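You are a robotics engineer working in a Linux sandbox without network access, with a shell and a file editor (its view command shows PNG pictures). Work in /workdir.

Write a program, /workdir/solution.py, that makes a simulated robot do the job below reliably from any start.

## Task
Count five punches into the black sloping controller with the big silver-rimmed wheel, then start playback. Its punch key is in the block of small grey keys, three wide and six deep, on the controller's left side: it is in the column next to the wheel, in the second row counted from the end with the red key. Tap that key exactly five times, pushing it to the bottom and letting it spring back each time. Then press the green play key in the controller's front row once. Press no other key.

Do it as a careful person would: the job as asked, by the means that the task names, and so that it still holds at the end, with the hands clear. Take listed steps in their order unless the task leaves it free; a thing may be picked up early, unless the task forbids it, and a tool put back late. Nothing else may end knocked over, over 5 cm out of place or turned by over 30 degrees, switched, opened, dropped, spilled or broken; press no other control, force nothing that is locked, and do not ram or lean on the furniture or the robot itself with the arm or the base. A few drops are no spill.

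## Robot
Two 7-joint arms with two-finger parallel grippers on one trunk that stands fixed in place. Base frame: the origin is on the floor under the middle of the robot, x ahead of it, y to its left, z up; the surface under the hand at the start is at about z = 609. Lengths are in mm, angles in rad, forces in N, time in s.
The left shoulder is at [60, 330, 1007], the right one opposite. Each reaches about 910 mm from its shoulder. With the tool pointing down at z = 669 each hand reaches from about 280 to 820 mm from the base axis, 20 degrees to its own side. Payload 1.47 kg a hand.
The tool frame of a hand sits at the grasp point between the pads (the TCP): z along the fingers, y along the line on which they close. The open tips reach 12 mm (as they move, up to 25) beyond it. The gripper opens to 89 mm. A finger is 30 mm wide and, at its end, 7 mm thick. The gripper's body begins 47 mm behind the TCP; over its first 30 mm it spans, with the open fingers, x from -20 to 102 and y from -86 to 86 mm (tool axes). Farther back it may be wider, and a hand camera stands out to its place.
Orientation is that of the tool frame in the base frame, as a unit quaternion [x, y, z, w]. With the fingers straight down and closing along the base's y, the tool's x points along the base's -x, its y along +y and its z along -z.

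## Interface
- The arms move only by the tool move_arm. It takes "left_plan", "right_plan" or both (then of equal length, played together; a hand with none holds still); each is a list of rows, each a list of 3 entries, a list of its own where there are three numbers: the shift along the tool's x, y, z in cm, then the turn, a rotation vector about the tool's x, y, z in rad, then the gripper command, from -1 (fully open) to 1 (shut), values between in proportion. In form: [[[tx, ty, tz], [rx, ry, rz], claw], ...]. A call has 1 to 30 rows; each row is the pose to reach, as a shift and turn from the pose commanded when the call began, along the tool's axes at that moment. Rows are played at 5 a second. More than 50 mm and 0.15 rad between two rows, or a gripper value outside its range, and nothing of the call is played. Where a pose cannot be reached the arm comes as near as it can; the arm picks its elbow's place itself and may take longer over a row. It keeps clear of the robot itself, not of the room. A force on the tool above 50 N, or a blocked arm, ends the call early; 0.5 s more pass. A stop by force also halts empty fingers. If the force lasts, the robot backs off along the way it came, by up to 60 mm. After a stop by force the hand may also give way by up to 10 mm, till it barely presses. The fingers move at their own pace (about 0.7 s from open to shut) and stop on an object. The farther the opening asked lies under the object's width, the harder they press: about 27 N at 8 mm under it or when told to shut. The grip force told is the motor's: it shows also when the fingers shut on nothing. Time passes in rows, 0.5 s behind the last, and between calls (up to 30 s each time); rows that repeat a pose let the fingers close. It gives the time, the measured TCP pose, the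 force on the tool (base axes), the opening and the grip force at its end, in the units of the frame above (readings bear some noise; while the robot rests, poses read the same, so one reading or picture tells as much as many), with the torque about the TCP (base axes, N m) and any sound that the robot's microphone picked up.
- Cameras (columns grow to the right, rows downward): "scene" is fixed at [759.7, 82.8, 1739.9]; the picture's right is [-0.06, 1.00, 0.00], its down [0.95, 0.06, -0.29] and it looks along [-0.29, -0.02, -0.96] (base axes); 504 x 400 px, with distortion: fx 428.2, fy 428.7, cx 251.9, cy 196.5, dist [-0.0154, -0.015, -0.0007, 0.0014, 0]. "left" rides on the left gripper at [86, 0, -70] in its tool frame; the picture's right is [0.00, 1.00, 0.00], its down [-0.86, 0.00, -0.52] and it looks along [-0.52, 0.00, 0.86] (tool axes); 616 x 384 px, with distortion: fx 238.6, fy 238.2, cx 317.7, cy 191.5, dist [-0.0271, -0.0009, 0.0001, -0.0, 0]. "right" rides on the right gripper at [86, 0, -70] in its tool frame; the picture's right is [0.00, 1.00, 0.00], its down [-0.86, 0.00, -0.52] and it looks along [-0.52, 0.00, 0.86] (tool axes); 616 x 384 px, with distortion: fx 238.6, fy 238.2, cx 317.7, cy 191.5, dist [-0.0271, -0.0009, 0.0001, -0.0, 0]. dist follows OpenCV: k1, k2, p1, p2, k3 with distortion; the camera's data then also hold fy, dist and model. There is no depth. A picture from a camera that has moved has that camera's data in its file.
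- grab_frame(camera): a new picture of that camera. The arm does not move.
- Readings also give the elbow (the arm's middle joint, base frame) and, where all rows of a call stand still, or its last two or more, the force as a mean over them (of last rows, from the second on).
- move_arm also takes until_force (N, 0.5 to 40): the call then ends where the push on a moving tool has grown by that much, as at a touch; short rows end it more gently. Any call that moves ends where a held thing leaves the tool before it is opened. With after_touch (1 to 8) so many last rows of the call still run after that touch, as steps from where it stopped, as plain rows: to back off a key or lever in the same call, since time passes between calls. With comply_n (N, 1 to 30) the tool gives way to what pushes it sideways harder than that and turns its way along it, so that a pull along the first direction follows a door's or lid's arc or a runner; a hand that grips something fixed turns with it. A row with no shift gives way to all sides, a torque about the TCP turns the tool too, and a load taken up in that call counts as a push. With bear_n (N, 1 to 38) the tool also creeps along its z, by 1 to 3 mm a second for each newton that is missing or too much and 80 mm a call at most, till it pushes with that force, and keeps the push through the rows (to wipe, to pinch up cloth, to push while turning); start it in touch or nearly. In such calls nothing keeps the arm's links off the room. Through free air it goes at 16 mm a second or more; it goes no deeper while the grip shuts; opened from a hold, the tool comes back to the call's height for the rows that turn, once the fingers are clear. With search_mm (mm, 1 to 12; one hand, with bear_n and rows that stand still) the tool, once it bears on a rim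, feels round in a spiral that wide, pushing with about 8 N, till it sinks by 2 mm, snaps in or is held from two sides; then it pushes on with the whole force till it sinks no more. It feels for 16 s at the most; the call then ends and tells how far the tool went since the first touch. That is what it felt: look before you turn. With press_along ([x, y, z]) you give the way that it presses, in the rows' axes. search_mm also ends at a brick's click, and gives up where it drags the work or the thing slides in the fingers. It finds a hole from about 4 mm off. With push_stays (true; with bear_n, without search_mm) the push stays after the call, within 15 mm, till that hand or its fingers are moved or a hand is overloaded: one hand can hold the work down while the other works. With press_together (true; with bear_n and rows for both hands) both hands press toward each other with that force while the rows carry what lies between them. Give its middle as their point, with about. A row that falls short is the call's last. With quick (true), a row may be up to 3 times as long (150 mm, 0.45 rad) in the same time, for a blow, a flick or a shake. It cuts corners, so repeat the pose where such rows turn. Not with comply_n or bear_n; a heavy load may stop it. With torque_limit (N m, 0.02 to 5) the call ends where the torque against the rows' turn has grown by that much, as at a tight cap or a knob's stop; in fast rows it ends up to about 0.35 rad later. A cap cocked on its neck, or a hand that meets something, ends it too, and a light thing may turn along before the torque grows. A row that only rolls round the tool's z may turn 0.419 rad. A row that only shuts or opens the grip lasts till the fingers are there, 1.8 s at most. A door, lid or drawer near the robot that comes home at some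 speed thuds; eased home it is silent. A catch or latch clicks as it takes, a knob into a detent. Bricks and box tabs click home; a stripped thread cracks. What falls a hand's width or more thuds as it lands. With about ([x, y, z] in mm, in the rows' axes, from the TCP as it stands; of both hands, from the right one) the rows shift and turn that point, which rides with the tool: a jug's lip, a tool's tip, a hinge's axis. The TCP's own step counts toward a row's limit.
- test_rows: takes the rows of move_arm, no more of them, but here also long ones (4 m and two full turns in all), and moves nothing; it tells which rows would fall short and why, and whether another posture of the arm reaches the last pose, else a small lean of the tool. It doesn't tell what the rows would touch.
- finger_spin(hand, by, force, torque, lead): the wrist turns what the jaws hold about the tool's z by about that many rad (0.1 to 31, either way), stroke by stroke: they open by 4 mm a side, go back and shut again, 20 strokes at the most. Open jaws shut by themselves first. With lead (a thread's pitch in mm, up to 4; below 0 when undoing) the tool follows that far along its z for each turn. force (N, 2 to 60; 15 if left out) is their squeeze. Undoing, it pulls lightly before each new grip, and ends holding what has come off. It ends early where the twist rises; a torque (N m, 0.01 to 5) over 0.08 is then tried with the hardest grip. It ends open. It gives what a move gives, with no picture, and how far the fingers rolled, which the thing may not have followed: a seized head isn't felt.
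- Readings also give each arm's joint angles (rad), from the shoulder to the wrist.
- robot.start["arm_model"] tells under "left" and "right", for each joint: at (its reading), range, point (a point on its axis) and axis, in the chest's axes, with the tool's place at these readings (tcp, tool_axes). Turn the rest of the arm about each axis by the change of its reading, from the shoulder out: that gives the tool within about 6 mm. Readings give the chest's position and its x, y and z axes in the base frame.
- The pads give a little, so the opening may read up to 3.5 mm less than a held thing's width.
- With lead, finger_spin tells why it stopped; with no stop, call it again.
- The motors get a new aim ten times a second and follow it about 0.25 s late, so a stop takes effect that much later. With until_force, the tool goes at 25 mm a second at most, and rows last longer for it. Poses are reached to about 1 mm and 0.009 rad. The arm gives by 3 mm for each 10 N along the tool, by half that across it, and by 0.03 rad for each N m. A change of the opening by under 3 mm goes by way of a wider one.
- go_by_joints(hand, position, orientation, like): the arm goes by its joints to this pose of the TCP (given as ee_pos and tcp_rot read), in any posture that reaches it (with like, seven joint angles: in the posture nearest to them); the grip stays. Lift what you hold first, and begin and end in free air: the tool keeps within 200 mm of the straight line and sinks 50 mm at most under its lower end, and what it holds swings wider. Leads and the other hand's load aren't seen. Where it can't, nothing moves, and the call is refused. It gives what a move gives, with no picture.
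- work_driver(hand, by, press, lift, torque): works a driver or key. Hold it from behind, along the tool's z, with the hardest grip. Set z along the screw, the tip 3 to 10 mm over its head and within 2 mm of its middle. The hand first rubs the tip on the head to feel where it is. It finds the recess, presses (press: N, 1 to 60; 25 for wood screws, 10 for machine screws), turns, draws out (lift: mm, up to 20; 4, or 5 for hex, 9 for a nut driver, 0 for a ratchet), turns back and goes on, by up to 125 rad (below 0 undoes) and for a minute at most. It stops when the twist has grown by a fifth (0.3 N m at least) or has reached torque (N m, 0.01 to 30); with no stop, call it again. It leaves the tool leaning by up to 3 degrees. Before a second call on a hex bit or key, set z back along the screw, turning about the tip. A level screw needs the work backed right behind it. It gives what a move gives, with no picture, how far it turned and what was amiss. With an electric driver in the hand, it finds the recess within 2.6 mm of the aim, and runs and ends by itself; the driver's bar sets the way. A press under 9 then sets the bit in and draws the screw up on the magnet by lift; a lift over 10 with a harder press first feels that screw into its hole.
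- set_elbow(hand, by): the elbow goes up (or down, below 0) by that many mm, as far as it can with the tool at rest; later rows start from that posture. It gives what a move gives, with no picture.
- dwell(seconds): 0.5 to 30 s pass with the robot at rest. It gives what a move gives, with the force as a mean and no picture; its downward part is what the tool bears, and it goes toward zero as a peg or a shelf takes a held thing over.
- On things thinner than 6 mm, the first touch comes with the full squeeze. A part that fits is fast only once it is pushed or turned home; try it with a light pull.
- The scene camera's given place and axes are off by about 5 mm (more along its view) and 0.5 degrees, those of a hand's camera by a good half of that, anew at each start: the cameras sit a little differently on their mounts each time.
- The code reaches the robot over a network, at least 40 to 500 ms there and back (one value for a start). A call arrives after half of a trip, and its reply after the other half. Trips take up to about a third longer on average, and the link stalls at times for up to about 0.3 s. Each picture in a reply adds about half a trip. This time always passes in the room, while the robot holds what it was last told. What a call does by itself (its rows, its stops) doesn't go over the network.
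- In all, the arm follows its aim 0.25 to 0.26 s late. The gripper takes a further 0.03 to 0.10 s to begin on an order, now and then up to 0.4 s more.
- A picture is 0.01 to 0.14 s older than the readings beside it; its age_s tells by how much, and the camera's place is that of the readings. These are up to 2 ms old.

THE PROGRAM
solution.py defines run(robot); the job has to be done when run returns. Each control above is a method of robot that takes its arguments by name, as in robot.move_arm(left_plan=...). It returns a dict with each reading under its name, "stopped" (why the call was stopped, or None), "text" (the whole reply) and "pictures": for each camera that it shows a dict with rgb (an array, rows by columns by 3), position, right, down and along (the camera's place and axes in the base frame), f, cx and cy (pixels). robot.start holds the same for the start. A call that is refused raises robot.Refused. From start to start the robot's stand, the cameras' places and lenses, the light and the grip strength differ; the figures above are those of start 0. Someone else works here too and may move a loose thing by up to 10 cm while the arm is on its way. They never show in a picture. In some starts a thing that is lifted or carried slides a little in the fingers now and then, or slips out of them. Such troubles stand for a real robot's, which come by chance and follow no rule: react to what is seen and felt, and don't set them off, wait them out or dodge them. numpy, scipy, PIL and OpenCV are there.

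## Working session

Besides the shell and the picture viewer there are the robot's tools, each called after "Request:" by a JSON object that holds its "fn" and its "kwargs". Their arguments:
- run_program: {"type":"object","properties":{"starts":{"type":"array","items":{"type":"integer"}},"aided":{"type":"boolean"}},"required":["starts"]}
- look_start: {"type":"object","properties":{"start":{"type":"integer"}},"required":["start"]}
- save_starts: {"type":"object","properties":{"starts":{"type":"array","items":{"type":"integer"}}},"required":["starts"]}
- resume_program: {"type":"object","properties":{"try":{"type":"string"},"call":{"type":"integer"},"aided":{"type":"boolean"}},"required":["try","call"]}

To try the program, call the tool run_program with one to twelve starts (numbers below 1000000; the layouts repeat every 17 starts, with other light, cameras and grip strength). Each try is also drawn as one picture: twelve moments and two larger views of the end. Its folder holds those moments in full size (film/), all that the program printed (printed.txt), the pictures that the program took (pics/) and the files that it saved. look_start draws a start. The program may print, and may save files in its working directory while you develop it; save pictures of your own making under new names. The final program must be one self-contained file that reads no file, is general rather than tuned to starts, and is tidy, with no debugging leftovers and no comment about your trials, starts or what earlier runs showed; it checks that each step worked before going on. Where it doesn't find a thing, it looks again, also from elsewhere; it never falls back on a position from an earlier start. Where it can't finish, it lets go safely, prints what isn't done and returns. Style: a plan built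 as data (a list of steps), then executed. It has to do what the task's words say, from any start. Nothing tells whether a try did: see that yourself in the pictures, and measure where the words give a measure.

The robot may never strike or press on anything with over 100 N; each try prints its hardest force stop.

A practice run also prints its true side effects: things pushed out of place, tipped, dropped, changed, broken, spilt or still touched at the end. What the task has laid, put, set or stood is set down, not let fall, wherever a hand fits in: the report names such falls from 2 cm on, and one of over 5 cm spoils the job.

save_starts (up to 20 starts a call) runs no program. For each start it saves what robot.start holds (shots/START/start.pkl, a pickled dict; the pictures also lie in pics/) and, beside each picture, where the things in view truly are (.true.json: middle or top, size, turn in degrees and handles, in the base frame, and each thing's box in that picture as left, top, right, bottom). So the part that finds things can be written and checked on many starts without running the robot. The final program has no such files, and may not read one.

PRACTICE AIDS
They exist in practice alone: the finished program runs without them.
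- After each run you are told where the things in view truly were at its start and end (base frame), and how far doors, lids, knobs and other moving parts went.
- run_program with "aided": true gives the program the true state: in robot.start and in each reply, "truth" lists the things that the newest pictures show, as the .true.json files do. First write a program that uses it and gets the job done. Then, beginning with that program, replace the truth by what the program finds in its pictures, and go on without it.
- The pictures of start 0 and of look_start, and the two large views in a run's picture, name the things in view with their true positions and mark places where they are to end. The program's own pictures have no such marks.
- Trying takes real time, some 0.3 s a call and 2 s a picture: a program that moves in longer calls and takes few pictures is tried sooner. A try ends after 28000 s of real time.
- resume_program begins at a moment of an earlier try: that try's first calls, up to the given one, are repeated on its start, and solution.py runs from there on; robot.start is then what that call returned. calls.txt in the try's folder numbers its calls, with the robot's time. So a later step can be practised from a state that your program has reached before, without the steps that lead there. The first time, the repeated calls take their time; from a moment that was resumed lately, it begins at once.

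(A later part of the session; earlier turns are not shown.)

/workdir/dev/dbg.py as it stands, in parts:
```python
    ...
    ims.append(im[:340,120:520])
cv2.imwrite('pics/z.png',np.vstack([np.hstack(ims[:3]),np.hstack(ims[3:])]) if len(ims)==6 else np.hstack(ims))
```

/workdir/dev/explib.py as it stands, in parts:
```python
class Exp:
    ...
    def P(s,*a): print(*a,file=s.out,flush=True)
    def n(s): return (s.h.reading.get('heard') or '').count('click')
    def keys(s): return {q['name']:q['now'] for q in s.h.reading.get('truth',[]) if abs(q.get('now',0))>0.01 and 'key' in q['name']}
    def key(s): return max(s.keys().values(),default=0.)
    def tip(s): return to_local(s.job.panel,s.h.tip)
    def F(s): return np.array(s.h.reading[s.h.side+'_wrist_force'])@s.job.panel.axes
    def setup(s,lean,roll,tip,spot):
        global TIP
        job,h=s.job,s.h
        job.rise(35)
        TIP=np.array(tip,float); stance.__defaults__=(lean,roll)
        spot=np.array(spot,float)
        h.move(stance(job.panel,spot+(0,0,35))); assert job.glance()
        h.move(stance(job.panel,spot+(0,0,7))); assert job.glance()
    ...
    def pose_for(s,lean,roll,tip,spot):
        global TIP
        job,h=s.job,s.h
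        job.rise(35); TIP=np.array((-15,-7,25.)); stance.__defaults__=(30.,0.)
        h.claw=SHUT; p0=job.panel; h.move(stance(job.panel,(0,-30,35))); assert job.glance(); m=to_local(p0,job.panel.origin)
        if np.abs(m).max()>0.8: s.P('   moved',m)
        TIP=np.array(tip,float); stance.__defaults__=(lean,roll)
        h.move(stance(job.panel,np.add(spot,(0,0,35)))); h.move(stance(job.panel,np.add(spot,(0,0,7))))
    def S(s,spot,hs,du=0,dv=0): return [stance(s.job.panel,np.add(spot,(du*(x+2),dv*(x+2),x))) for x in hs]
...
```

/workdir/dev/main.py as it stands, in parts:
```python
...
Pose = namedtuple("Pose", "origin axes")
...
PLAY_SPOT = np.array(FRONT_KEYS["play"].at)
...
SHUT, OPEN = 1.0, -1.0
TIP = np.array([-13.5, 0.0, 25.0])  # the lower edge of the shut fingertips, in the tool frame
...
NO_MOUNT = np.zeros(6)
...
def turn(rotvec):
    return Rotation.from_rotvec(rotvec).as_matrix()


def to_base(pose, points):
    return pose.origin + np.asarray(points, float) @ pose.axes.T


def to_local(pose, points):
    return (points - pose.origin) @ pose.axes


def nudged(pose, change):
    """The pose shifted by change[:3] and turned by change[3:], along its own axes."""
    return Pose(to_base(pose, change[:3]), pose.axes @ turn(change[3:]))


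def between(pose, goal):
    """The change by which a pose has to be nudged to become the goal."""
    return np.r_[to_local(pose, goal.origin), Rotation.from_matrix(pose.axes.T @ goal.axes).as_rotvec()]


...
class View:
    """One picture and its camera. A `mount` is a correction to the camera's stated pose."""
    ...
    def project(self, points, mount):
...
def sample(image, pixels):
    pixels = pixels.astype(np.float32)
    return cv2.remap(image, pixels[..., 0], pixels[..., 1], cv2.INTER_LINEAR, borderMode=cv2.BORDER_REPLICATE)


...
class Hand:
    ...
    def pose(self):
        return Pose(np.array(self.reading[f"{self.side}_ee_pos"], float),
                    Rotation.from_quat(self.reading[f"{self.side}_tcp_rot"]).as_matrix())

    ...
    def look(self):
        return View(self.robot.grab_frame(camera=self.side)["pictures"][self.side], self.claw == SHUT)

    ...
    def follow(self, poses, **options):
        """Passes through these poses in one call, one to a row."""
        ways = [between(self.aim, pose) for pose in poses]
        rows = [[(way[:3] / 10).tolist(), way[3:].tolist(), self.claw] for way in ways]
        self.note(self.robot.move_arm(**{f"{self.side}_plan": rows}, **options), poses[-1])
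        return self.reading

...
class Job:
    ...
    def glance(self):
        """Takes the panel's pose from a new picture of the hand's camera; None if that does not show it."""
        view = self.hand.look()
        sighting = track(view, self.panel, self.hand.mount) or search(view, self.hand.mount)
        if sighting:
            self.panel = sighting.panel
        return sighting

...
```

Request:
{"fn": "run_program", "kwargs": {"starts": [2], "aided": true}}

```text
start 2: the program ran to its end; ended at 695 s after 345 calls; force stops 0; side effects: none; picture: runs/019_start2/film.png
truly, at the start (base frame, mm): punch key middle [763.0, -24.0, 861.0], slid to -0.0 (shut 0.0, open 2.0); play key middle [731.0, -59.0, 847.0], slid to -0.0 (shut 0.0, open 2.0); trackpad middle [635.0, 149.0, 784.0], turned -87.0 degrees; c two piano key middle [488.0, 103.0, 670.0], turned to -0.0 degrees (shut 0.0, open 3.0); c sharp two piano key middle [523.0, 91.0, 678.0], turned to -0.0 degrees (shut 0.0, open 3.0); synth power switch middle [613.0, 160.0, 702.0], turned to 14.0 degrees (shut -14.0, open 14.0); d two piano key middle [487.0, 78.0, 670.0], turned to -0.0 degrees (shut 0.0, open 3.0); d sharp two piano key middle [523.0, 64.0, 678.0], turned to -0.0 degrees (shut 0.0, open 3.0); e two piano key middle [488.0, 52.0, 670.0], turned to -0.0 degrees (shut 0.0, open 3.0); record key middle [717.0, -10.0, 847.0], slid to -0.0 (shut 0.0, open 2.0); f two piano key middle [487.0, 33.0, 670.0], turned to -0.0 degrees (shut 0.0, open 3.0); drop key middle [740.0, 2.0, 856.0], slid to -0.0 (shut 0.0, open 2.0); f sharp two piano key middle [523.0, 22.0, 678.0], turned to -0.0 degrees (shut 0.0, open 3.0); pitch wheel middle [616.0, 101.0, 685.0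], turned to 0.0 degrees (shut -35.0, open 35.0); trim key middle [755.0, 6.0, 861.0], slid to -0.0 (shut 0.0, open 2.0); g two piano key middle [486.0, 8.0, 670.0], turned to -0.0 degrees (shut 0.0, open 3.0)
truly, at the end (base frame, mm): punch key middle [768.0, -24.0, 861.0], slid to -0.0 (shut 0.0, open 2.0); play key middle [736.0, -58.0, 847.0], slid to -0.0 (shut 0.0, open 2.0); nudge key middle [764.0, -9.0, 861.0], slid to -0.0 (shut 0.0, open 2.0); touch key middle [783.0, -20.0, 867.0], slid to -0.0 (shut 0.0, open 2.0); write key middle [779.0, -4.0, 867.0], slid to -0.0 (shut 0.0, open 2.0); controller shift key middle [754.0, -28.0, 856.0], slid to -0.0 (shut 0.0, open 2.0); replace key middle [750.0, -13.0, 856.0], slid to -0.0 (shut 0.0, open 2.0); trim key middle [760.0, 7.0, 861.0], slid to -0.0 (shut 0.0, open 2.0); read key middle [774.0, 11.0, 867.0], slid to -0.0 (shut 0.0, open 2.0); solo key middle [798.0, -16.0, 872.0], slid to -0.0 (shut 0.0, open 2.0); drop key middle [745.0, 3.0, 856.0], slid to -0.0 (shut 0.0, open 2.0); controller mute key middle [793.0, 0.0, 872.0], slid to -0.0 (shut 0.0, open 2.0); arm key middle [789.0, 15.0, 872.0], slid to -0.0 (shut 0.0, open 2.0); bars key middle [812.0, -12.0, 877.0], slid to -0.0 (shut 0.0, open 2.0); click key middle [808.0, 4.0, 877.0], slid to -0.0 (shut 0.0, open 2.0); record key middle [722.0, -9.0, 847.0], slid to -0.0 (shut 0.0, open 2.0)
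truly, parts that move: punch key slides from 0 (shut) to 2 (open) mm: -0 at the start, -0 to 1.5 on the way, -0 at the end; play key slides from 0 (shut) to 2 (open) mm: -0 at the start, -0 to 1.5 on the way, -0 at the end; c two piano key turns from 0 (shut) to 3 (open) degrees: -0 at the start, -0 to -0 on the way, -0 at the end; c sharp two piano key turns from 0 (shut) to 3 (open) degrees: -0 at the start, -0 to -0 on the way, -0 at the end; synth power switch turns from -14 (shut) to 14 (open) degrees: 14 at the start, 14 to 14 on the way, 14 at the end; d two piano key turns from 0 (shut) to 3 (open) degrees: -0 at the start, -0 to -0 on the way, -0 at the end; d sharp two piano key turns from 0 (shut) to 3 (open) degrees: -0 at the start, -0 to -0 on the way, -0 at the end; e two piano key turns from 0 (shut) to 3 (open) degrees: -0 at the start, -0 to -0 on the way, -0 at the end
```

```bash
cd /workdir; for d in runs/019_*; do echo $d; cat $d/exp.txt; tail -3 $d/printed.txt; done
```

```text
runs/019_start2
depth 0.2 [0.0, 0.0, 0.0, 0.0]
depth -0.09999999999999998 [0.0, 0.0, 0.0, 0.0]
depth -0.39999999999999997 [0.0, 0.0, 0.0, 0.0]
depth -0.7 [0.0, 0.0, 0.0, 0.0]
depth -1.0 [0.0, 0.0, 0.0, 0.0]
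depth -1.3 [0.0, 0.0, 0.0, 0.0]
depth -1.6 [0.0, 0.0, 0.0, 0.0]
depth -1.9000000000000001 [0.0, 0.0, 0.0, 0.0]
depth -2.2 [0.0, 0.1, 0.0, 0.0]
depth -2.5 [0.5, 0.2, 0.0, 0.0]
slide 5.0 mm/s 441104440204
slide 10.0 mm/s 032201444040
slide 20.0 mm/s 444444000040
slide 60.0 mm/s 044440000004
deep slide 5.0 mm/s 0000
deep slide 20.0 mm/s 0011
deep slide 60.0 mm/s 4444
   moved [ 0.9  3.1 -0.7]
     1 [ 0.3 -1.4  0.3] [ 0.2 -0.1 -0.1] {} 0
     0 [ 0.7 -1.8 -0.7] [ 0.  -0.3  0.2] {} 0
     -1 [ 1.1 -1.  -1.7] [-0.   0.8  0.8] {'punch key': 0.1} 0
     -2 [ 1.4 -0.6 -2.5] [-0.9 -0.1  0.3] {'punch key': 1.0} 1
     -3 [ 1.3  0.  -3.3] [ 0.9 -0.   1.4] {'punch key': 1.5} 0
     -4 [ 1.   0.1 -3.4] [ 0.9 -0.1  1.8] {'punch key': 1.5} 0
     -5 [ 0.8  0.  -3.6] [ 1.7 -0.4  2.5] {'punch key': 1.5} 0
    q [ 1.4  1.6 -1.4  1.4  0.7  0.4  1.4]
punch 52.0 -25.0 1111111111111311111111111221112121111221
     1 [0.  0.8 2. ] [0.7 0.6 0.7] {} 0
     0 [-0.1  0.3  0. ] [0.5 0.3 0.3] {} 0
     -1 [ 0.5  1.  -0. ] [-0.1  0.5 -0.9] {} 0
     -2 [ 0.4  0.9 -1. ] [-0.2 -0.6  1.5] {'punch key': 0.2} 0
     -3 [ 0.7  1.4 -2.6] [ 0.4 -0.   1.3] {'punch key': 1.5} 1
     -4 [ 0.3  1.5 -3. ] [ 0.7 -1.2  3.7] {'punch key': 1.5} 0
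     -5 [ 0.   1.1 -3.1] [1.5 2.  3.3] {'punch key': 1.5} 0
    q [ 1.4  1.8 -1.6  1.4  0.7  0.3  1.5]
punch 62.0 -20.0 1111112221121111212111111213113111111111
     1 [0.  0.9 0.8] [-0.2  0.3  0.1] {} 0
     0 [-0.1  0.4 -0.3] [ 0.3 -0.2 -0.5] {} 0
     -1 [ 0.6  1.3 -0.7] [0.4 1.1 0.3] {} 0
     -2 [ 0.5  0.9 -1.6] [ 0.1 -0.1  0.1] {} 0
     -3 [-0.6  1.  -2.2] [-0.2 -0.4  1.3] {'punch key': 0.4} 0
     -4 [ 0.1  0.3 -2.9] [-0.1  0.2  1.1] {'punch key': 1.1} 1
     -5 [ 0.6 -0.1 -3.7] [ 1.3 -0.2  1.7] {'punch key': 1.5} 0
    q [ 1.4  1.7 -1.5  1.4  0.8  0.4  1.8]
punch 52.0 -50.0 1211111111211111222121111112211121211222
     1 [-2.3 -1.   1.4] [-0.5 -1.   0. ] {} 0
     0 [-1.4 -0.2  0.2] [ 0.7 -0.4  0.1] {} 0
     -1 [-0.9  0.1 -1. ] [ 0.3 -0.2  0.3] {} 0
     -2 [-1.  -0.2 -1.5] [ 0.4 -0.2  0.7] {'punch key': 0.2} 0
     -3 [-0.  -0.7 -2.4] [0.1 0.2 0.7] {'punch key': 0.9} 2
     -4 [ 0.3  0.1 -3.1] [1.8 0.3 1.7] {'punch key': 1.5} 1
     -5 [ 0.   0.3 -3.4] [0.9 0.4 2.4] {'punch key': 1.5} 0
    q [ 1.4  1.5 -1.3  1.4  0.7  0.4  1.3]
punch 42.0 -30.0 2122112122121122111112211112112211121121
   moved [-0.1  0.8  0.1]
```

```bash
cd /workdir; cat > dev/exp10.py <<'E'

def run(robot):
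    e=Exp(robot); z=np.zeros(3); h=e.h; job=e.job
    e.pose_for(45.,-30.,(-15,-7,25),z)
    h.follow(e.S(z,(30,30,30)))
    Q=lambda:np.array(h.reading['left_joint angles'])
    q0=Q()
    def show(t): e.P(t,e.tip(),np.round((Q()-q0)*1000).astype(int),h.reading['time_s'])
    def raw(rows): h.reading=robot.move_arm(left_plan=rows)
    for k in range(3): raw([[[0,0,0],[0,0,0],1.0]]*3); show('still')
    for a in (0.01,0.01,0.01,0.01,-0.04,0.1,-0.1,0.1,-0.1,0.2,-0.2,0.2,-0.2,0.4,-0.4):
        raw([[[0,0,0],[0,0,a],1.0]]); show(f'roll {a}')
    for k in range(6):
        raw([[[0,0,0],[0,0,a],1.0] for a in (0.1,0.2,0.2,0.1,0)]); show('roll trip')
    for c in (0.5,0.9,0.5,0.9,0.5,1.0): raw([[[0,0,0],[0,0,0],c]]*2); show(f'claw {c}')
    m=robot.start['arm_model']['left']; e.P(m)
    def fk(q):
        R=np.eye(3); t=np.zeros(3); out=[]
        for i in range(7):
            p=np.array(m['point'][i],float); a=np.array(m['axis'][i],float)
            out.append((R@p+t,R@a)); r=turn(a*(q[i]-m['at'][i]))
            t=t+R@(p-r@p); R=R@r
        return out,R@np.array(m['tcp'],float)+t,R@np.array(m['tool_axes'],float).T
    for j in (5,4,3):
        js,tcp,ax=fk(Q()); e.P('fk',tcp+h.reading['chest position']-h.pose.origin,np.round(ax.T@h.pose.axes,3).tolist())
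        for i,(p,a) in enumerate(js): e.P('  joint',i+1,'tip mm/rad',np.cross(a,tcp+ax@TIP-p)@job.panel.axes)
        p,a=js[j]; q0=Q(); size=8/np.linalg.norm(np.cross(a,tcp-p))
        for s in (1,-1,1,-1,1,-1):
            r=turn(a*size*s); shift=(r@(tcp-p)+p-tcp)@ax
            raw([[(shift/10).tolist(),((a*size*s)@ax).tolist(),1.0]]); show(f'joint {j+1} {size*s:.3f}')
    h.aim=h.pose
    # friction
    e.pose_for(30.,-40.,(-15,-7,25),PLAY_SPOT)
    h.follow(e.S(PLAY_SPOT+(-5,0,0),(3,0,-2,-4,-5.5,-5.5)))
    for u in list(range(-4,7,1))+list(range(5,-6,-1)):
        h.follow(e.S(PLAY_SPOT+(u,0,0),(-5.5,)*4)); e.P('fr',u,e.tip()-PLAY_SPOT,np.array(h.reading['left_mean force'])@job.panel.axes,e.n())
    e.pose_for(30.,-40.,(-15,-7,25),z)
E
cat dev/main.py dev/explib.py dev/exp10.py > solution.py
```

```text
(no output)
```

Request:
{"fn": "run_program", "kwargs": {"starts": [2], "aided": true}}

```text
start 2: the program crashed; ended at 69 s after 55 calls; force stops 0; side effects: none; picture: runs/020_start2/film.png
truly, at the start (base frame, mm): punch key middle [763.0, -24.0, 861.0], slid to -0.0 (shut 0.0, open 2.0); play key middle [731.0, -59.0, 847.0], slid to -0.0 (shut 0.0, open 2.0); trackpad middle [635.0, 149.0, 784.0], turned -87.0 degrees; c two piano key middle [488.0, 103.0, 670.0], turned to -0.0 degrees (shut 0.0, open 3.0); c sharp two piano key middle [523.0, 91.0, 678.0], turned to -0.0 degrees (shut 0.0, open 3.0); synth power switch middle [613.0, 160.0, 702.0], turned to 14.0 degrees (shut -14.0, open 14.0); d two piano key middle [487.0, 78.0, 670.0], turned to -0.0 degrees (shut 0.0, open 3.0); d sharp two piano key middle [523.0, 64.0, 678.0], turned to -0.0 degrees (shut 0.0, open 3.0); e two piano key middle [488.0, 52.0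, 670.0], turned to -0.0 degrees (shut 0.0, open 3.0); record key middle [717.0, -10.0, 847.0], slid to -0.0 (shut 0.0, open 2.0); f two piano key middle [487.0, 33.0, 670.0], turned to -0.0 degrees (shut 0.0, open 3.0); drop key middle [740.0, 2.0, 856.0], slid to -0.0 (shut 0.0, open 2.0); f sharp two piano key middle [523.0, 22.0, 678.0], turned to -0.0 degrees (shut 0.0, open 3.0); pitch wheel middle [616.0, 101.0, 685.0], turned to 0.0 degrees (shut -35.0, open 35.0); trim key middle [755.0, 6.0, 861.0], slid to -0.0 (shut 0.0, open 2.0); g two piano key middle [486.0, 8.0, 670.0], turned to -0.0 degrees (shut 0.0, open 3.0)
truly, at the end (base frame, mm): punch key middle [763.0, -24.0, 861.0], slid to -0.0 (shut 0.0, open 2.0); play key middle [731.0, -59.0, 847.0], slid to -0.0 (shut 0.0, open 2.0); controller shift key middle [749.0, -29.0, 856.0], slid to -0.0 (shut 0.0, open 2.0); nudge key middle [759.0, -9.0, 861.0], slid to -0.0 (shut 0.0, open 2.0); replace key middle [745.0, -13.0, 856.0], slid to -0.0 (shut 0.0, open 2.0); touch key middle [778.0, -20.0, 867.0], slid to -0.0 (shut 0.0, open 2.0); write key middle [774.0, -5.0, 867.0], slid to -0.0 (shut 0.0, open 2.0); trim key middle [755.0, 6.0, 861.0], slid to -0.0 (shut 0.0, open 2.0); drop key middle [740.0, 2.0, 856.0], slid to -0.0 (shut 0.0, open 2.0); read key middle [769.0, 11.0, 867.0], slid to -0.0 (shut 0.0, open 2.0); solo key middle [793.0, -16.0, 872.0], slid to -0.0 (shut 0.0, open 2.0); controller mute key middle [788.0, -1.0, 872.0], slid to -0.0 (shut 0.0, open 2.0); record key middle [717.0, -10.0, 847.0], slid to -0.0 (shut 0.0, open 2.0); arm key middle [784.0, 15.0, 872.0], slid to -0.0 (shut 0.0, open 2.0); jog wheel middle [786.0, -71.0, 870.0], turned to -0.0 degrees (shut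 0.0, open 360.0); bars key middle [807.0, -12.0, 877.0], slid to -0.0 (shut 0.0, open 2.0)
truly, parts that move: punch key slides from 0 (shut) to 2 (open) mm: -0 at the start, -0 to -0 on the way, -0 at the end; play key slides from 0 (shut) to 2 (open) mm: -0 at the start, -0 to -0 on the way, -0 at the end; c two piano key turns from 0 (shut) to 3 (open) degrees: -0 at the start, -0 to -0 on the way, -0 at the end; c sharp two piano key turns from 0 (shut) to 3 (open) degrees: -0 at the start, -0 to -0 on the way, -0 at the end; synth power switch turns from -14 (shut) to 14 (open) degrees: 14 at the start, 14 to 14 on the way, 14 at the end; d two piano key turns from 0 (shut) to 3 (open) degrees: -0 at the start, -0 to -0 on the way, -0 at the end; d sharp two piano key turns from 0 (shut) to 3 (open) degrees: -0 at the start, -0 to -0 on the way, -0 at the end; e two piano key turns from 0 (shut) to 3 (open) degrees: -0 at the start, -0 to -0 on the way, -0 at the end
Traceback (most recent call last):
  File "solution.py", line 615, in run
    raw([[(shift/10).tolist(),((a*size*s)@ax).tolist(),1.0]]); show(f'joint {j+1} {size*s:.3f}')
    ~~~^^^^^^^^^^^^^^^^^^^^^^^^^^^^^^^^^^^^^^^^^^^^^^^^^^^^^^
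  File "solution.py", line 594, in raw
    def raw(rows): h.reading=robot.move_arm(left_plan=rows)
                             ~~~~~~~~~~~~~~^^^^^^^^^^^^^^^^
Refused: row 1 steps farther than a row can; nothing moved
```

```bash
cd /workdir; for d in runs/020_*; do echo $d; cat $d/exp.txt; tail -3 $d/printed.txt; done
```

```text
runs/020_start2
still [-0.3 -0.2 28.6] [0 0 0 0 0 0 0] 33.6
still [-0.2 -0.2 28.6] [0 0 0 0 0 0 0] 34.8
still [-0.2 -0.2 28.6] [0 0 0 0 0 0 0] 36.0
roll 0.01 [-0.3  0.1 29.1] [ 0  4 -3 -2 -5  6  0] 36.8
roll 0.01 [-0.7  0.1 29.1] [ -2  -5   3   0  -7   2 -20] 37.5
roll 0.01 [-0.9  0.6 30.2] [ -2  -3   0  -2 -12   6 -21] 38.3
roll 0.01 [-1.2  0.5 30.5] [  0  -5   3   3 -14  -3 -33] 39.2
roll -0.04 [-0.3  0.5 30.6] [ 0 -1 -2  0 -4  4  0] 40.0
roll 0.1 [-2.5 -0.6 30.2] [  2 -19  16   9 -33 -10 -88] 40.8
roll -0.1 [-0.8  0.2 31.7] [ 4 -3 -3  3 -9  4  5] 41.5
roll 0.1 [-1.9 -0.4 31.1] [  0 -22  16   7 -39  -8 -84] 42.3
roll -0.1 [-0.7  0.2 30.8] [  0  -3  -2   2 -16   6   7] 43.2
roll 0.2 [-3.6 -0.3 30.6] [  -2  -31   26    7  -77  -14 -154] 44.0
roll -0.2 [ 0.4  0.2 30.7] [ -2 -10   5   0 -21   2   7] 44.8
roll 0.2 [-2.8 -0.4 30. ] [  -2  -35   31   10  -86  -24 -156] 45.5
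roll -0.2 [ 0.2 -0.2 31. ] [  0 -14   9   2 -28  -1  14] 46.3
roll 0.4 [-6.9  1.8 31.2] [  -9  -56   49   12 -124  -31 -337] 47.2
roll -0.4 [ 0.2  0.4 29.9] [ -2   2  -5  -7 -12   7  12] 48.0
roll trip [ 0.3  0.6 29.6] [ -5 -10   7  -4 -18  -1   3] 49.5
roll trip [ 0.6  0.8 29.9] [ -2   7 -10  -7  10  11   0] 51.1
roll trip [ 0.   0.3 29.9] [ 0  4 -5 -2  1  6  3] 52.7
roll trip [-0.2  0.5 30.1] [ 0 -3  0  2 -5  0  1] 54.3
roll trip [ 0.1  0.2 29.8] [ -2  -7   2  -4 -18   7   7] 55.8
roll trip [-0.1  0.4 30.4] [ 2  6 -9  2 14  4 -6] 57.4
claw 0.5 [ 0.2  0.2 30. ] [ 2  7 -9  0 14  4 -4] 58.6
claw 0.9 [ 0.2  0.2 30. ] [ 2  7 -9  0 14  4 -4] 59.8
claw 0.5 [ 0.2  0.2 30. ] [ 2  7 -9  0 14  4 -4] 61.1
claw 0.9 [ 0.2  0.2 30. ] [ 2  7 -9  0 14  4 -4] 62.3
claw 0.5 [ 0.2  0.2 30. ] [ 2  7 -9  0 14  4 -4] 63.5
claw 1.0 [ 0.2  0.2 30. ] [ 2  7 -9  0 14  4 -4] 64.6
{'at': [1.22225, -0.39514, -0.70424, 2.11429, -0.25866, 1.34251, -2.52444], 'range': [[-3.05433, 3.05433], [-2.02458, 2.05949], [-3.05433, 3.05433], [-0.05236, 3.15905], [-3.05433, 3.05433], [-1.65806, 3.10669], [-3.05433, 3.05433]], 'point': [[60.0, 330.0, 0.0], [60.0, 330.0, 0.0], [21.5, 436.0, 270.4], [66.0, 412.9, 285.8], [363.4, 226.2, 281.3], [363.4, 226.2, 281.3], [425.4, 182.2, 184.3]], 'axis': [[0.0, 0.0, -1.0], [0.9398, 0.3416, 0.0], [0.1315, -0.3618, -0.9229], [0.5122, 0.8219, -0.2493], [-0.7944, 0.5637, 0.2262], [0.5787, 0.8156, 0.0], [0.0, 0.0001, 1.0]], 'slides': [False, False, False, False, False, False, False], 'tcp': [425.4, 182.2, 34.5], 'tool_axes': [[-1.0, 0.0, 0.0], [0.0, 1.0, -0.0001], [0.0, -0.0001, -1.0]]}
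fk [ 0.2 -0.   0.5] [[1.0, -0.002, 0.0], [0.002, 1.0, -0.0], [-0.0, 0.0, 1.0]]
  joint 1 tip mm/rad [ 569.5 -507.4  160.9]
  joint 2 tip mm/rad [-117.  -123.3 -430.6]
  joint 3 tip mm/rad [  28.7 -347.9 -555.1]
  joint 4 tip mm/rad [-572.5  190.3 -136.7]
  joint 5 tip mm/rad [ 46.3 -25.7 -18. ]
  joint 6 tip mm/rad [-194.8  -86.8 -180.9]
  joint 7 tip mm/rad [16.5  1.   1.1]
joint 6 0.031 [-5.9 -2.9 24.4] [  0   4  -1  -4 -13  36  11] 65.4
joint 6 -0.031 [-0.4  0.7 30.6] [ 0 -1  0  0 -6  2  2] 66.2
joint 6 0.031 [-7.2 -3.3 24.7] [ 3 -8  9 10 -9 23 -2] 67.0
joint 6 -0.031 [-0.6 -1.1 29.7] [ 2 -7  6  2 -9  3 -3] 67.7
joint 6 0.031 [-6.3 -2.9 25.5] [  2  -5   4   3 -14  31   9] 68.5
joint 6 -0.031 [-0.3  0.1 30.3] [  0  -5   4   3 -13   0   4] 69.3
fk [0.3 1.  0.1] [[1.0, 0.0, -0.001], [-0.0, 1.0, 0.002], [0.001, -0.002, 1.0]]
  joint 1 tip mm/rad [ 569.7 -505.9  160.4]
  joint 2 tip mm/rad [-117.2 -122.8 -429.1]
  joint 3 tip mm/rad [  31.5 -350.3 -554. ]
  joint 4 tip mm/rad [-573.  187. -139.]
  joint 5 tip mm/rad [ 46.1 -25.8 -18.3]
  joint 6 tip mm/rad [-196.4  -86.5 -179.2]
  joint 7 tip mm/rad [16.5  1.1  1. ]
Refused: row 1 steps farther than a row can; nothing moved
```

```bash
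cd /workdir; ls pics runs/002_start10/pics runs/003_start0/pics runs/004_start0/pics | grep -v json | tr '\n' ' '; echo; tail -30 runs/003_start0/solution.py; tail -32 runs/004_start0/solution.py
```

```text
pics: h.png m1.png m2.png z.png z4.png  runs/002_start10/pics: 000_left.png 000_right.png 000_scene.png  runs/003_start0/pics: 000_left.png 000_right.png 000_scene.png 009_right.png  runs/004_start0/pics: 000_left.png 000_right.png 000_scene.png 008_left.png 012_left.png 016_left.png 
    def joints(s,p,R,**kw):
        s.last=s.robot.go_by_joints(hand=s.hand,position=[float(x) for x in p],orientation=[float(x) for x in Rot.from_matrix(R).as_quat()],**kw)
        return s.last
def truth(reply,name):
    for t in reply['truth']:
        if t['name']==name: return t
def run(robot):
    print(type(robot.start['truth']), str(robot.start['truth'])[:600])
    tr=robot.start['truth']
    play=np.array(truth(robot.start,'play key')['handles'][0])
    n=unit([-0.32,-0.09,0.94]); u=unit(np.cross([0,0,1],n))*1; 
    if u[1]>0: u=-u
    v=np.cross(n,u)
    punch=play+np.array([32.5,34.5,14])
    a=np.radians(30)
    z=-n*np.cos(a)+v*np.sin(a); x=v*np.cos(a)+n*np.sin(a); R=np.c_[x,u,z]
    arm=Arm(robot,'right'); log=[]
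    arm.claw=1.0
    p,R0=arm.pose()
    arm.last=robot.move_arm(right_plan=[[[0,0,0],[0,0,0],1.0]]*2)
    print(arm.last['text']); print(arm.last.keys(), arm.last['pictures'].keys())
    log.append(arm.last)
    t=punch+n*150-v*90
    print(robot.test_rows(right_plan=[[list(R0.T@(t-p)/10),list(Rot.from_matrix(R0.T@R).as_rotvec()),1.0]]))
    print(arm.joints(t,R)['text'])
    for h,dv,du in ((150,-90,0),(100,-70,0),(60,-55,20),(50,-50,-20)):
        t=punch+n*h+v*dv+u*du
        r=arm.move(t,R); print(t, r['text']); log.append(r)
    r=robot.grab_frame(camera='right'); print(r['text']); log.append(r)
    pickle.dump(log,open('log.pkl','wb'))
        n=int(max(1,np.ceil(np.linalg.norm(d)/step),np.ceil(np.linalg.norm(r)/turn)))
        rows=[[list(d*k/n/10),list(r*k/n),s.claw] for k in range(1,n+1)]
        return rows+[rows[-1]]*extra
    def move(s,p,R,**kw):
        while True:
            rows=s.rows(p,R)
            s.last=s.robot.move_arm(**{s.hand+'_plan':rows[:30]},**kw)
            if len(rows)<=30 or s.last['stopped']: return s.last
    def joints(s,p,R,**kw):
        s.last=s.robot.go_by_joints(hand=s.hand,position=[float(x) for x in p],orientation=[float(x) for x in Rot.from_matrix(R).as_quat()],**kw)
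        return s.last
def truth(reply,name):
    for t in reply['truth']:
        if t['name']==name: return t
def run(robot):
    r=Arm(robot,'right'); l=Arm(robot,'left'); log=[]
    r.claw=1.0
    r.last=robot.move_arm(right_plan=[[[0,0,0],[0,0,0],1.0]]*2)
    def fr(z,x):
        z=unit(z); x=unit(np.array(x)-z*np.dot(x,z)); return np.c_[x,np.cross(z,x),z]
    l.joints([600,150,1100],fr([0.2,-1,0],[0,0,1]))
    R=fr([1,0,-0.3],[0,0,1])
    r.joints([620,-60,1150],R)
    l.last=r.last
    l.move(np.array([600,70,1100.]),fr([0.2,-1,0],[0,0,1]))
    r.last=l.last
    for roll in (0,0.8,1.57):
        rep=r.move(np.array([620,10,1160.]),R@Rot.from_rotvec([0,0,roll]).as_matrix())
        print(rep['stopped'],rep['right_ee_pos'],rep['left_ee_pos'])
        robot.dwell(seconds=0.5)
        log.append((rep,robot.grab_frame(camera='left')['pictures']['left']))
    pickle.dump(log,open('log.pkl','wb'))
```

```bash
cd /workdir; python - <<'E'
import sys; sys.path.insert(0,'dev')
import pickle
from main import *
log=pickle.load(open('runs/004_start0/log.pkl','rb'))
ims=[]
for rep,pic in log:
    v=View(pic); T=Pose(np.array(rep['right_ee_pos']),Rotation.from_quat(rep['right_tcp_rot']).as_matrix())
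    print(to_local(T,v.stated.origin))
    c=to_local(T,v.stated.origin)
    zz,aa=np.meshgrid(np.arange(-140,40,0.25),np.arange(-80,80,0.25))
    if abs(c[0])>abs(c[1]): pts=np.stack([0*aa+np.sign(c[0])*10,aa,zz],-1)
    else: pts=np.stack([aa,0*aa,zz],-1)
    im=sample(v.rgb,v.project(to_base(T,pts),NO_MOUNT))[:,:,::-1]
    im=np.clip((im/255)**0.5*255,0,255).astype(np.uint8).copy()
    for z in range(-140,40,20): cv2.line(im,((z+140)*4,0),((z+140)*4,640),(0,255,255),1); cv2.putText(im,str(z),((z+140)*4+2,12),0,0.4,(0,255,255))
    for a in range(-80,80,20): cv2.line(im,(0,(a+80)*4),(720,(a+80)*4),(0,255,255),1); cv2.putText(im,str(a),(2,(a+80)*4+26),0,0.4,(255,255,0))
    ims.append(im)
cv2.imwrite('pics/z.png',np.hstack([ims[0],ims[2]]))
E
```

```text
[  16.60158993 -124.83186146  -42.00420902]
[-79.24023345 -99.53544787 -39.801759  ]
[-127.11048045  -15.31209435  -40.05902554]
```

View /workdir/pics/z.png

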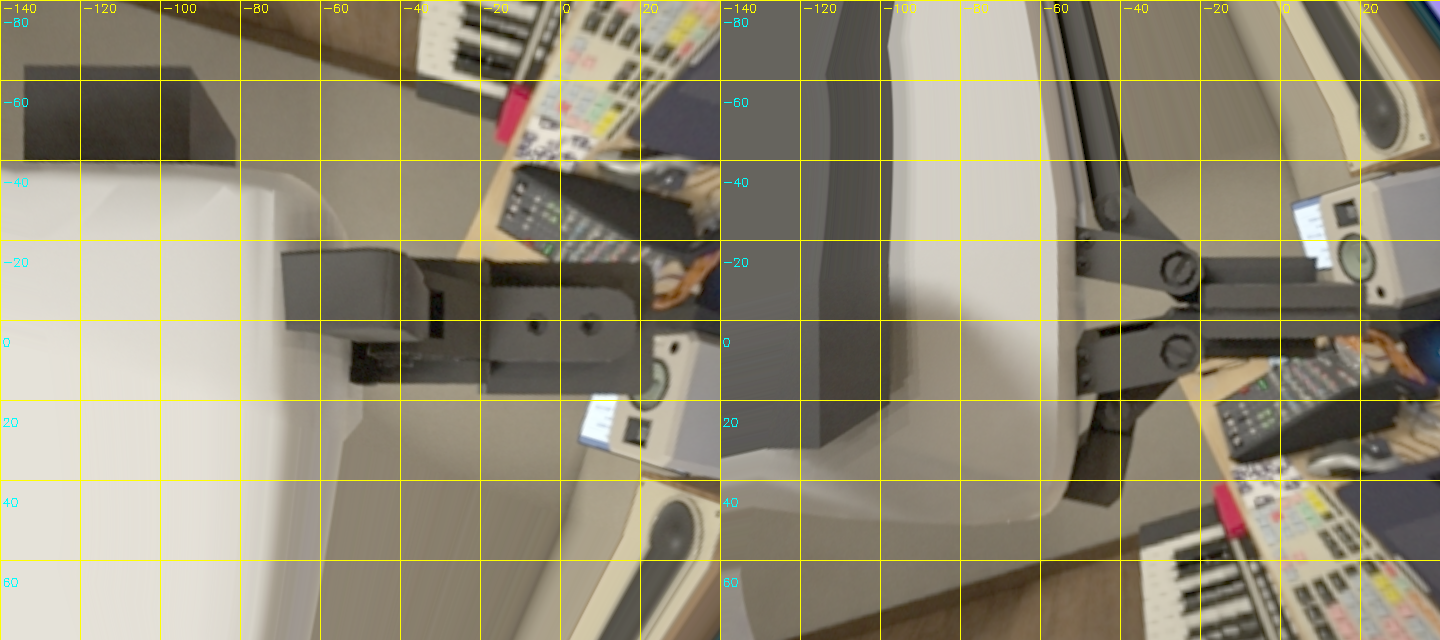

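```bash
cd /workdir; cat >> dev/explib.py <<'E'
    def claw(s,widths):
        s.h.claw=1-2*widths[-1]/89
        s.h.reading=s.job.robot.move_arm(**{s.h.side+'_plan':[[[0,0,0],[0,0,0],1-2*w/89] for w in widths]}); return s.h.reading
    def MF(s): return np.array(s.h.reading.get(s.h.side+'_mean force',s.h.reading[s.h.side+'_wrist_force']))@s.job.panel.axes
    def claws(s,tag,widths,count=30):
        res=[]; t0=s.h.reading['time_s']
        for k in range(count): s.claw(widths); res.append(s.n())
        s.P(tag,widths,''.join(map(str,res)),f"{(s.h.reading['time_s']-t0)/count:.2f}s")
E
cat > dev/exp11.py <<'E'

def run(robot):
    e=Exp(robot); z=np.zeros(3); h=e.h; job=e.job
    V2=(3.5,0.5,-2.5,-5.5,-5.5,-2.5,0.5,7)
    for lean,roll,tip in ((55.,-90.,(0,-22,19)),(55.,-75.,(-7,-22,19))):
        spot=np.array([0,-1.,0])
        e.pose_for(lean,roll,tip,spot); e.P('==',lean,roll,np.array(h.reading['left_joint angles']))
        e.claw([16,16])
        for x in np.arange(5,-9,-1.):
            h.follow(e.S(spot,(x,)*4)); f=e.MF(); e.P('   ',x,e.tip(),f,e.keys(),e.n())
            if f[2]>3: break
        for w in (0,4,8,12,16,0,16,0):
            r=e.claw([w]*4); e.P('   w',w,r['left_width'],e.tip(),e.MF(),e.keys(),e.n())
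        e.claws('quick',[16,0]); e.claws('hold',[16,16,0]); e.claws('ramp',[4,8,12,16,12,8,4,0],20)
        e.P('  ',e.tip()); h.claw=SHUT; h.aim=h.pose
        h.follow(e.S(spot,(7,7))); h.look()
    e.pose_for(30.,-40.,(-15,-7,25),PLAY_SPOT)
    h.follow(e.S(PLAY_SPOT+(-5,0,0),(3,0,-2,-4,-5.5,-5.5)))
    for u in list(range(-4,7,2))+list(range(4,-6,-2)):
        h.follow(e.S(PLAY_SPOT+(u,0,0),(-5.5,)*4)); e.P('fr',u,e.tip()-PLAY_SPOT,e.MF(),e.n())
    e.pose_for(30.,-40.,(-15,-7,25),z)
E
cat dev/main.py dev/explib.py dev/exp11.py > solution.py
```

```text
(no output)
```

Request:
{"fn": "run_program", "kwargs": {"starts": [2], "aided": true}}

```text
start 2: the program ran to its end; ended at 447 s after 249 calls; force stops 0; side effects: none; picture: runs/021_start2/film.png
truly, at the start (base frame, mm): punch key middle [763.0, -24.0, 861.0], slid to -0.0 (shut 0.0, open 2.0); play key middle [731.0, -59.0, 847.0], slid to -0.0 (shut 0.0, open 2.0); trackpad middle [635.0, 149.0, 784.0], turned -87.0 degrees; c two piano key middle [488.0, 103.0, 670.0], turned to -0.0 degrees (shut 0.0, open 3.0); c sharp two piano key middle [523.0, 91.0, 678.0], turned to -0.0 degrees (shut 0.0, open 3.0); synth power switch middle [613.0, 160.0, 702.0], turned to 14.0 degrees (shut -14.0, open 14.0); d two piano key middle [487.0, 78.0, 670.0], turned to -0.0 degrees (shut 0.0, open 3.0); d sharp two piano key middle [523.0, 64.0, 678.0], turned to -0.0 degrees (shut 0.0, open 3.0); e two piano key middle [488.0, 52.0, 670.0], turned to -0.0 degrees (shut 0.0, open 3.0); record key middle [717.0, -10.0, 847.0], slid to -0.0 (shut 0.0, open 2.0); f two piano key middle [487.0, 33.0, 670.0], turned to -0.0 degrees (shut 0.0, open 3.0); drop key middle [740.0, 2.0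, 856.0], slid to -0.0 (shut 0.0, open 2.0); f sharp two piano key middle [523.0, 22.0, 678.0], turned to -0.0 degrees (shut 0.0, open 3.0); pitch wheel middle [616.0, 101.0, 685.0], turned to 0.0 degrees (shut -35.0, open 35.0); trim key middle [755.0, 6.0, 861.0], slid to -0.0 (shut 0.0, open 2.0); g two piano key middle [486.0, 8.0, 670.0], turned to -0.0 degrees (shut 0.0, open 3.0)
truly, at the end (base frame, mm): punch key middle [775.0, -22.0, 861.0], slid to -0.0 (shut 0.0, open 2.0); play key middle [743.0, -57.0, 847.0], slid to -0.0 (shut 0.0, open 2.0); nudge key middle [770.0, -7.0, 861.0], slid to -0.0 (shut 0.0, open 2.0); touch key middle [789.0, -18.0, 867.0], slid to -0.0 (shut 0.0, open 2.0); controller shift key middle [760.0, -26.0, 856.0], slid to -0.0 (shut 0.0, open 2.0); write key middle [785.0, -3.0, 867.0], slid to -0.0 (shut 0.0, open 2.0); replace key middle [756.0, -11.0, 856.0], slid to -0.0 (shut 0.0, open 2.0); trim key middle [766.0, 8.0, 861.0], slid to -0.0 (shut 0.0, open 2.0); read key middle [780.0, 13.0, 867.0], slid to -0.0 (shut 0.0, open 2.0); drop key middle [751.0, 4.0, 856.0], slid to -0.0 (shut 0.0, open 2.0); solo key middle [804.0, -14.0, 872.0], slid to -0.0 (shut 0.0, open 2.0); controller mute key middle [799.0, 2.0, 872.0], slid to -0.0 (shut 0.0, open 2.0); arm key middle [795.0, 17.0, 872.0], slid to -0.0 (shut 0.0, open 2.0); bars key middle [818.0, -9.0, 877.0], slid to -0.0 (shut 0.0, open 2.0); record key middle [728.0, -8.0, 847.0], slid to -0.0 (shut 0.0, open 2.0); click key middle [814.0, 6.0, 877.0], slid to -0.0 (shut 0.0, open 2.0)
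truly, parts that move: punch key slides from 0 (shut) to 2 (open) mm: -0 at the start, -0 to 1.5 on the way, -0 at the end; play key slides from 0 (shut) to 2 (open) mm: -0 at the start, -0 to 1.5 on the way, -0 at the end; c two piano key turns from 0 (shut) to 3 (open) degrees: -0 at the start, -0 to -0 on the way, -0 at the end; c sharp two piano key turns from 0 (shut) to 3 (open) degrees: -0 at the start, -0 to -0 on the way, -0 at the end; synth power switch turns from -14 (shut) to 14 (open) degrees: 14 at the start, 14 to 14 on the way, 14 at the end; d two piano key turns from 0 (shut) to 3 (open) degrees: -0 at the start, -0 to -0 on the way, -0 at the end; d sharp two piano key turns from 0 (shut) to 3 (open) degrees: -0 at the start, -0 to -0 on the way, -0 at the end; e two piano key turns from 0 (shut) to 3 (open) degrees: -0 at the start, -0 to -0 on the way, -0 at the end
```

```bash
cd /workdir; for d in runs/021_*; do echo $d; cat $d/exp.txt; tail -3 $d/printed.txt; done
```

```text
runs/021_start2
== 55.0 -90.0 [ 1.4  1.8 -1.6  1.4  1.   0.4  2.5]
    5.0 [-1.  -1.5  4.4] [-0.  -0.1 -0.1] {} 0
    4.0 [-0.2 -2.4  3.3] [0.2 0.  0.2] {} 0
    3.0 [-0.7 -1.1  3. ] [-0.2  0.1 -0. ] {} 0
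    2.0 [-0.6 -0.5  1.5] [ 0.  -0.1 -0.1] {} 0
    1.0 [-0.4 -0.8  0.4] [0.2 0.  0. ] {} 0
    0.0 [-0.5 -0.8  0.4] [-0.  -0.2 -0.1] {} 0
    -1.0 [-0.3 -0.3 -0.6] [-0.  -0.1  0.3] {} 0
    -2.0 [-0.3 -0.3 -0.6] [-0.   0.   0.1] {} 0
    -3.0 [-0.2 -0.7 -2.3] [-0.3  0.7  1.1] {'punch key': 1.5} 1
    -4.0 [-0.2 -0.7 -2.3] [0.  0.8 1.3] {'punch key': 1.5} 0
    -5.0 [-0.2 -0.7 -2.3] [-0.2 -1.1  3. ] {'punch key': 1.5} 0
    -6.0 [-0.4 -1.4 -3.5] [-0.8 -2.1  4.7] {'punch key': 1.5} 0
   w 0 0.0 [-0.7 -0.7 -5.7] [-0.1 -0.4  0.5] {} 1
   w 4 4.2 [-0.7 -0.7 -5.8] [-0.2  0.1  0.1] {} 0
   w 8 7.9 [-0.7 -0.6 -5.5] [-0.   0.5  1.1] {'punch key': 1.2} 2
   w 12 11.5 [-0.5 -0.3 -5. ] [0.2 1.  2. ] {'punch key': 1.5} 0
   w 16 16.4 [-0.4 -0.6 -5.3] [-0.1  0.8  2.6] {'punch key': 1.5} 0
   w 0 0.0 [-0.3 -0.1 -5.9] [0.  0.2 0.5] {} 1
   w 16 15.8 [-0.1  0.1 -3.9] [-0.3  0.3  2.2] {'punch key': 1.5} 1
   w 0 0.1 [-0.3 -0.4 -5.8] [0.  0.  0.2] {} 1
quick [16, 0] 244120000000000000000000000000 1.44s
hold [16, 16, 0] 000000000000000000000000000000 1.61s
ramp [4, 8, 12, 16, 12, 8, 4, 0] 00000000000000000000 2.94s
   [-0.3 -0.4 -5.6]
   moved [ 0.2  4.2 -1.4]
== 55.0 -75.0 [ 1.4  1.8 -1.6  1.3  0.9  0.5  2.3]
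    5.0 [-1.6  0.2  4.6] [ 0.  -0.  -0.1] {} 0
    4.0 [-0.5 -1.   3.5] [-0.2 -0.3 -0.2] {} 0
    3.0 [-0.4 -1.2  2.7] [-0.5 -0.1  0.1] {} 0
    2.0 [ 1.2 -1.   1.6] [ 0.1  0.1 -0.2] {} 0
    1.0 [ 1.  -1.4  0.5] [ 0.  -0.2  0.3] {} 0
    0.0 [ 1.  -1.9 -0.4] [ 0.2 -0.  -0.2] {} 0
    -1.0 [ 0.3 -0.7 -1.5] [-0.1 -0.1  0.2] {} 0
    -2.0 [ 0.3 -1.2 -2.2] [-0.3  0.4  0.5] {'punch key': 0.7} 0
    -3.0 [ 0.5 -1.2 -2.8] [0.  0.6 0.9] {'punch key': 1.3} 1
    -4.0 [ 0.2 -1.4 -3.6] [-0.2  0.5  2.4] {'punch key': 1.5} 0
    -5.0 [ 0.4 -1.2 -3.4] [-1.6 -1.2  4.1] {'punch key': 1.5} 0
   w 0 0.0 [ 0.  -1.  -5.8] [-0.2  0.   0.6] {} 1
   w 4 3.9 [ 0.  -1.  -5.8] [ 0.3 -0.   0.1] {} 1
   w 8 7.7 [ 0.  -0.9 -5.5] [-0.   0.1  0.5] {'punch key': 0.7} 0
   w 12 11.3 [ 0.2 -0.9 -4.9] [0.2 0.4 1.3] {'punch key': 1.5} 2
   w 16 16.0 [ 0.3 -1.2 -4.6] [-0.1  0.2  2.7] {'punch key': 1.5} 0
   w 0 0.0 [ 0.5 -0.5 -6. ] [-0.  -0.1  0.7] {} 1
   w 16 15.3 [ 0.9 -0.4 -3.9] [-0.   0.6  2. ] {'punch key': 1.5} 2
   w 0 0.0 [ 0.1 -1.1 -6.1] [0.1 0.3 0.3] {} 1
quick [16, 0] 344334444422222232222222222222 1.42s
hold [16, 16, 0] 223222222222222222222222222222 1.58s
ramp [4, 8, 12, 16, 12, 8, 4, 0] 13131111223111231111 3.22s
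   [ 0.7 -1.4 -6.4]
   moved [ 1.   6.6 -1.9]
fr -4 [-4.9  0.8 -3.8] [-0.1 -0.8  1.2] 0
fr -2 [-2.4 -0.4 -3.8] [-0.4  0.   1.1] 1
fr 0 [-1.2  0.  -4.2] [-0.6 -0.3  1.8] 1
fr 2 [ 0.5  0.1 -4.3] [-1.1  0.5  2.8] 0
fr 4 [ 2.4 -0.1 -4.4] [-1.4  0.1  2.7] 0
fr 6 [ 5.5 -0.5 -4.3] [ 0.  -1.1  1.8] 1
fr 4 [ 3.3  0.5 -3.8] [-0.4  0.4  1. ] 3
fr 2 [ 1.5 -0.2 -4.1] [ 0.9 -0.3  1.1] 1
fr 0 [-0.9 -0.1 -3.7] [0.2 0.4 0.8] 3
fr -2 [-2.1 -1.  -3.4] [ 0.1 -0.   0.6] 2
fr -4 [-5.  -0.2 -3.8] [0.1 0.3 0.8] 2
```

```bash
cd /workdir; nproc; cat >> dev/explib.py <<'E'
    def blend(s,k=0.25):
        h=s.h; h.aim=nudged(h.aim,k*between(h.aim,h.pose))
    def bottom(s,spot):
        out=[]
        for k in range(3):
            s.h.follow(s.S(spot,(3,0,-3,-6,-6,-6,-6))); out.append((s.tip()[2],s.MF()[2],s.key())); s.h.follow(s.S(spot,(0,7,7))); s.blend()
        s.P('# bottom',np.array(out).tolist()); return np.mean([o[0] for o in out])+0.15
E
cat > dev/exp12.py <<'E'

def run(robot):
    e=Exp(robot); z=np.zeros(3); h=e.h; job=e.job
    e.setup(35.,-35.,(-15,-7,25),z)
    for k in range(4): h.follow(e.S(z,(10,7,7))); e.blend(0.4)
    b=e.bottom(z); p0=job.panel
    for k in range(240):
        depth=e.rng.uniform(2.5,7.5); sd,su=e.rng.choice([3.,4.5,6.,8.,10.],2)
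        top=9.; low=b-depth
        down=[x for x in low+sd*np.arange(8)[::-1] if x<top]
        up=[x for x in low+su*np.arange(1,9) if x<top]+[top]
        h.follow(e.S(z,down),); nd=e.n(); t=e.tip(); f=e.F(); st=bool(h.reading['stopped'])
        h.follow(e.S(z,up)); nu=e.n(); st+=bool(h.reading['stopped']); e.blend()
        e.P(f'{depth:.2f} {sd} {su} {nd} {nu} {int(st)}',*np.round(t-(0,0,b),2),*np.round(f,1))
        if k%8==7:
            old=job.panel; assert job.glance()
            m=to_local(old,job.panel.origin); e.P('# moved',m)
            job.panel=Pose(np.r_[job.panel.origin[:2],p0.origin[2]],job.panel.axes)
E
cat dev/main.py dev/explib.py dev/exp12.py > solution.py; cat > dev/an12.py <<'E'
import sys,glob,numpy as np
np.set_printoptions(precision=1,suppress=True,linewidth=200)
A=[]
for d in sorted(glob.glob(sys.argv[1])):
    L=open(d+'/exp.txt').read().split('\n'); print(d,L[0][:200]); a=np.loadtxt(d+'/exp.txt'); A.append(a)
    print('  n',len(a),'down multi',(a[:,3]>1).sum(),'zero',(a[:,3]==0).sum(),'up',(a[:,4]>0).sum(),'stops',a[:,5].sum(),'tip',a[:,6:9].mean(0),a[:,6:9].std(0))
a=np.vstack(A)
for name,col,bad in (('down',1,a[:,3]>1),('up',2,a[:,4]>0)):
    print(name)
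    for s in np.unique(a[:,col]):
        print('  ',s,*[f"{bad[m].sum():2d}/{m.sum():2d}" for lo in (2.5,3.5,4.5,5.5,6.5) for m in [(a[:,col]==s)&(a[:,0]>=lo)&(a[:,0]<lo+1)]],f"all {bad[a[:,col]==s].sum()}/{(a[:,col]==s).sum()}")
print('force',[a[(a[:,0]>=lo)&(a[:,0]<lo+1),9:12].mean(0) for lo in (2.5,3.5,4.5,5.5,6.5)])
E
```

```text
2
```

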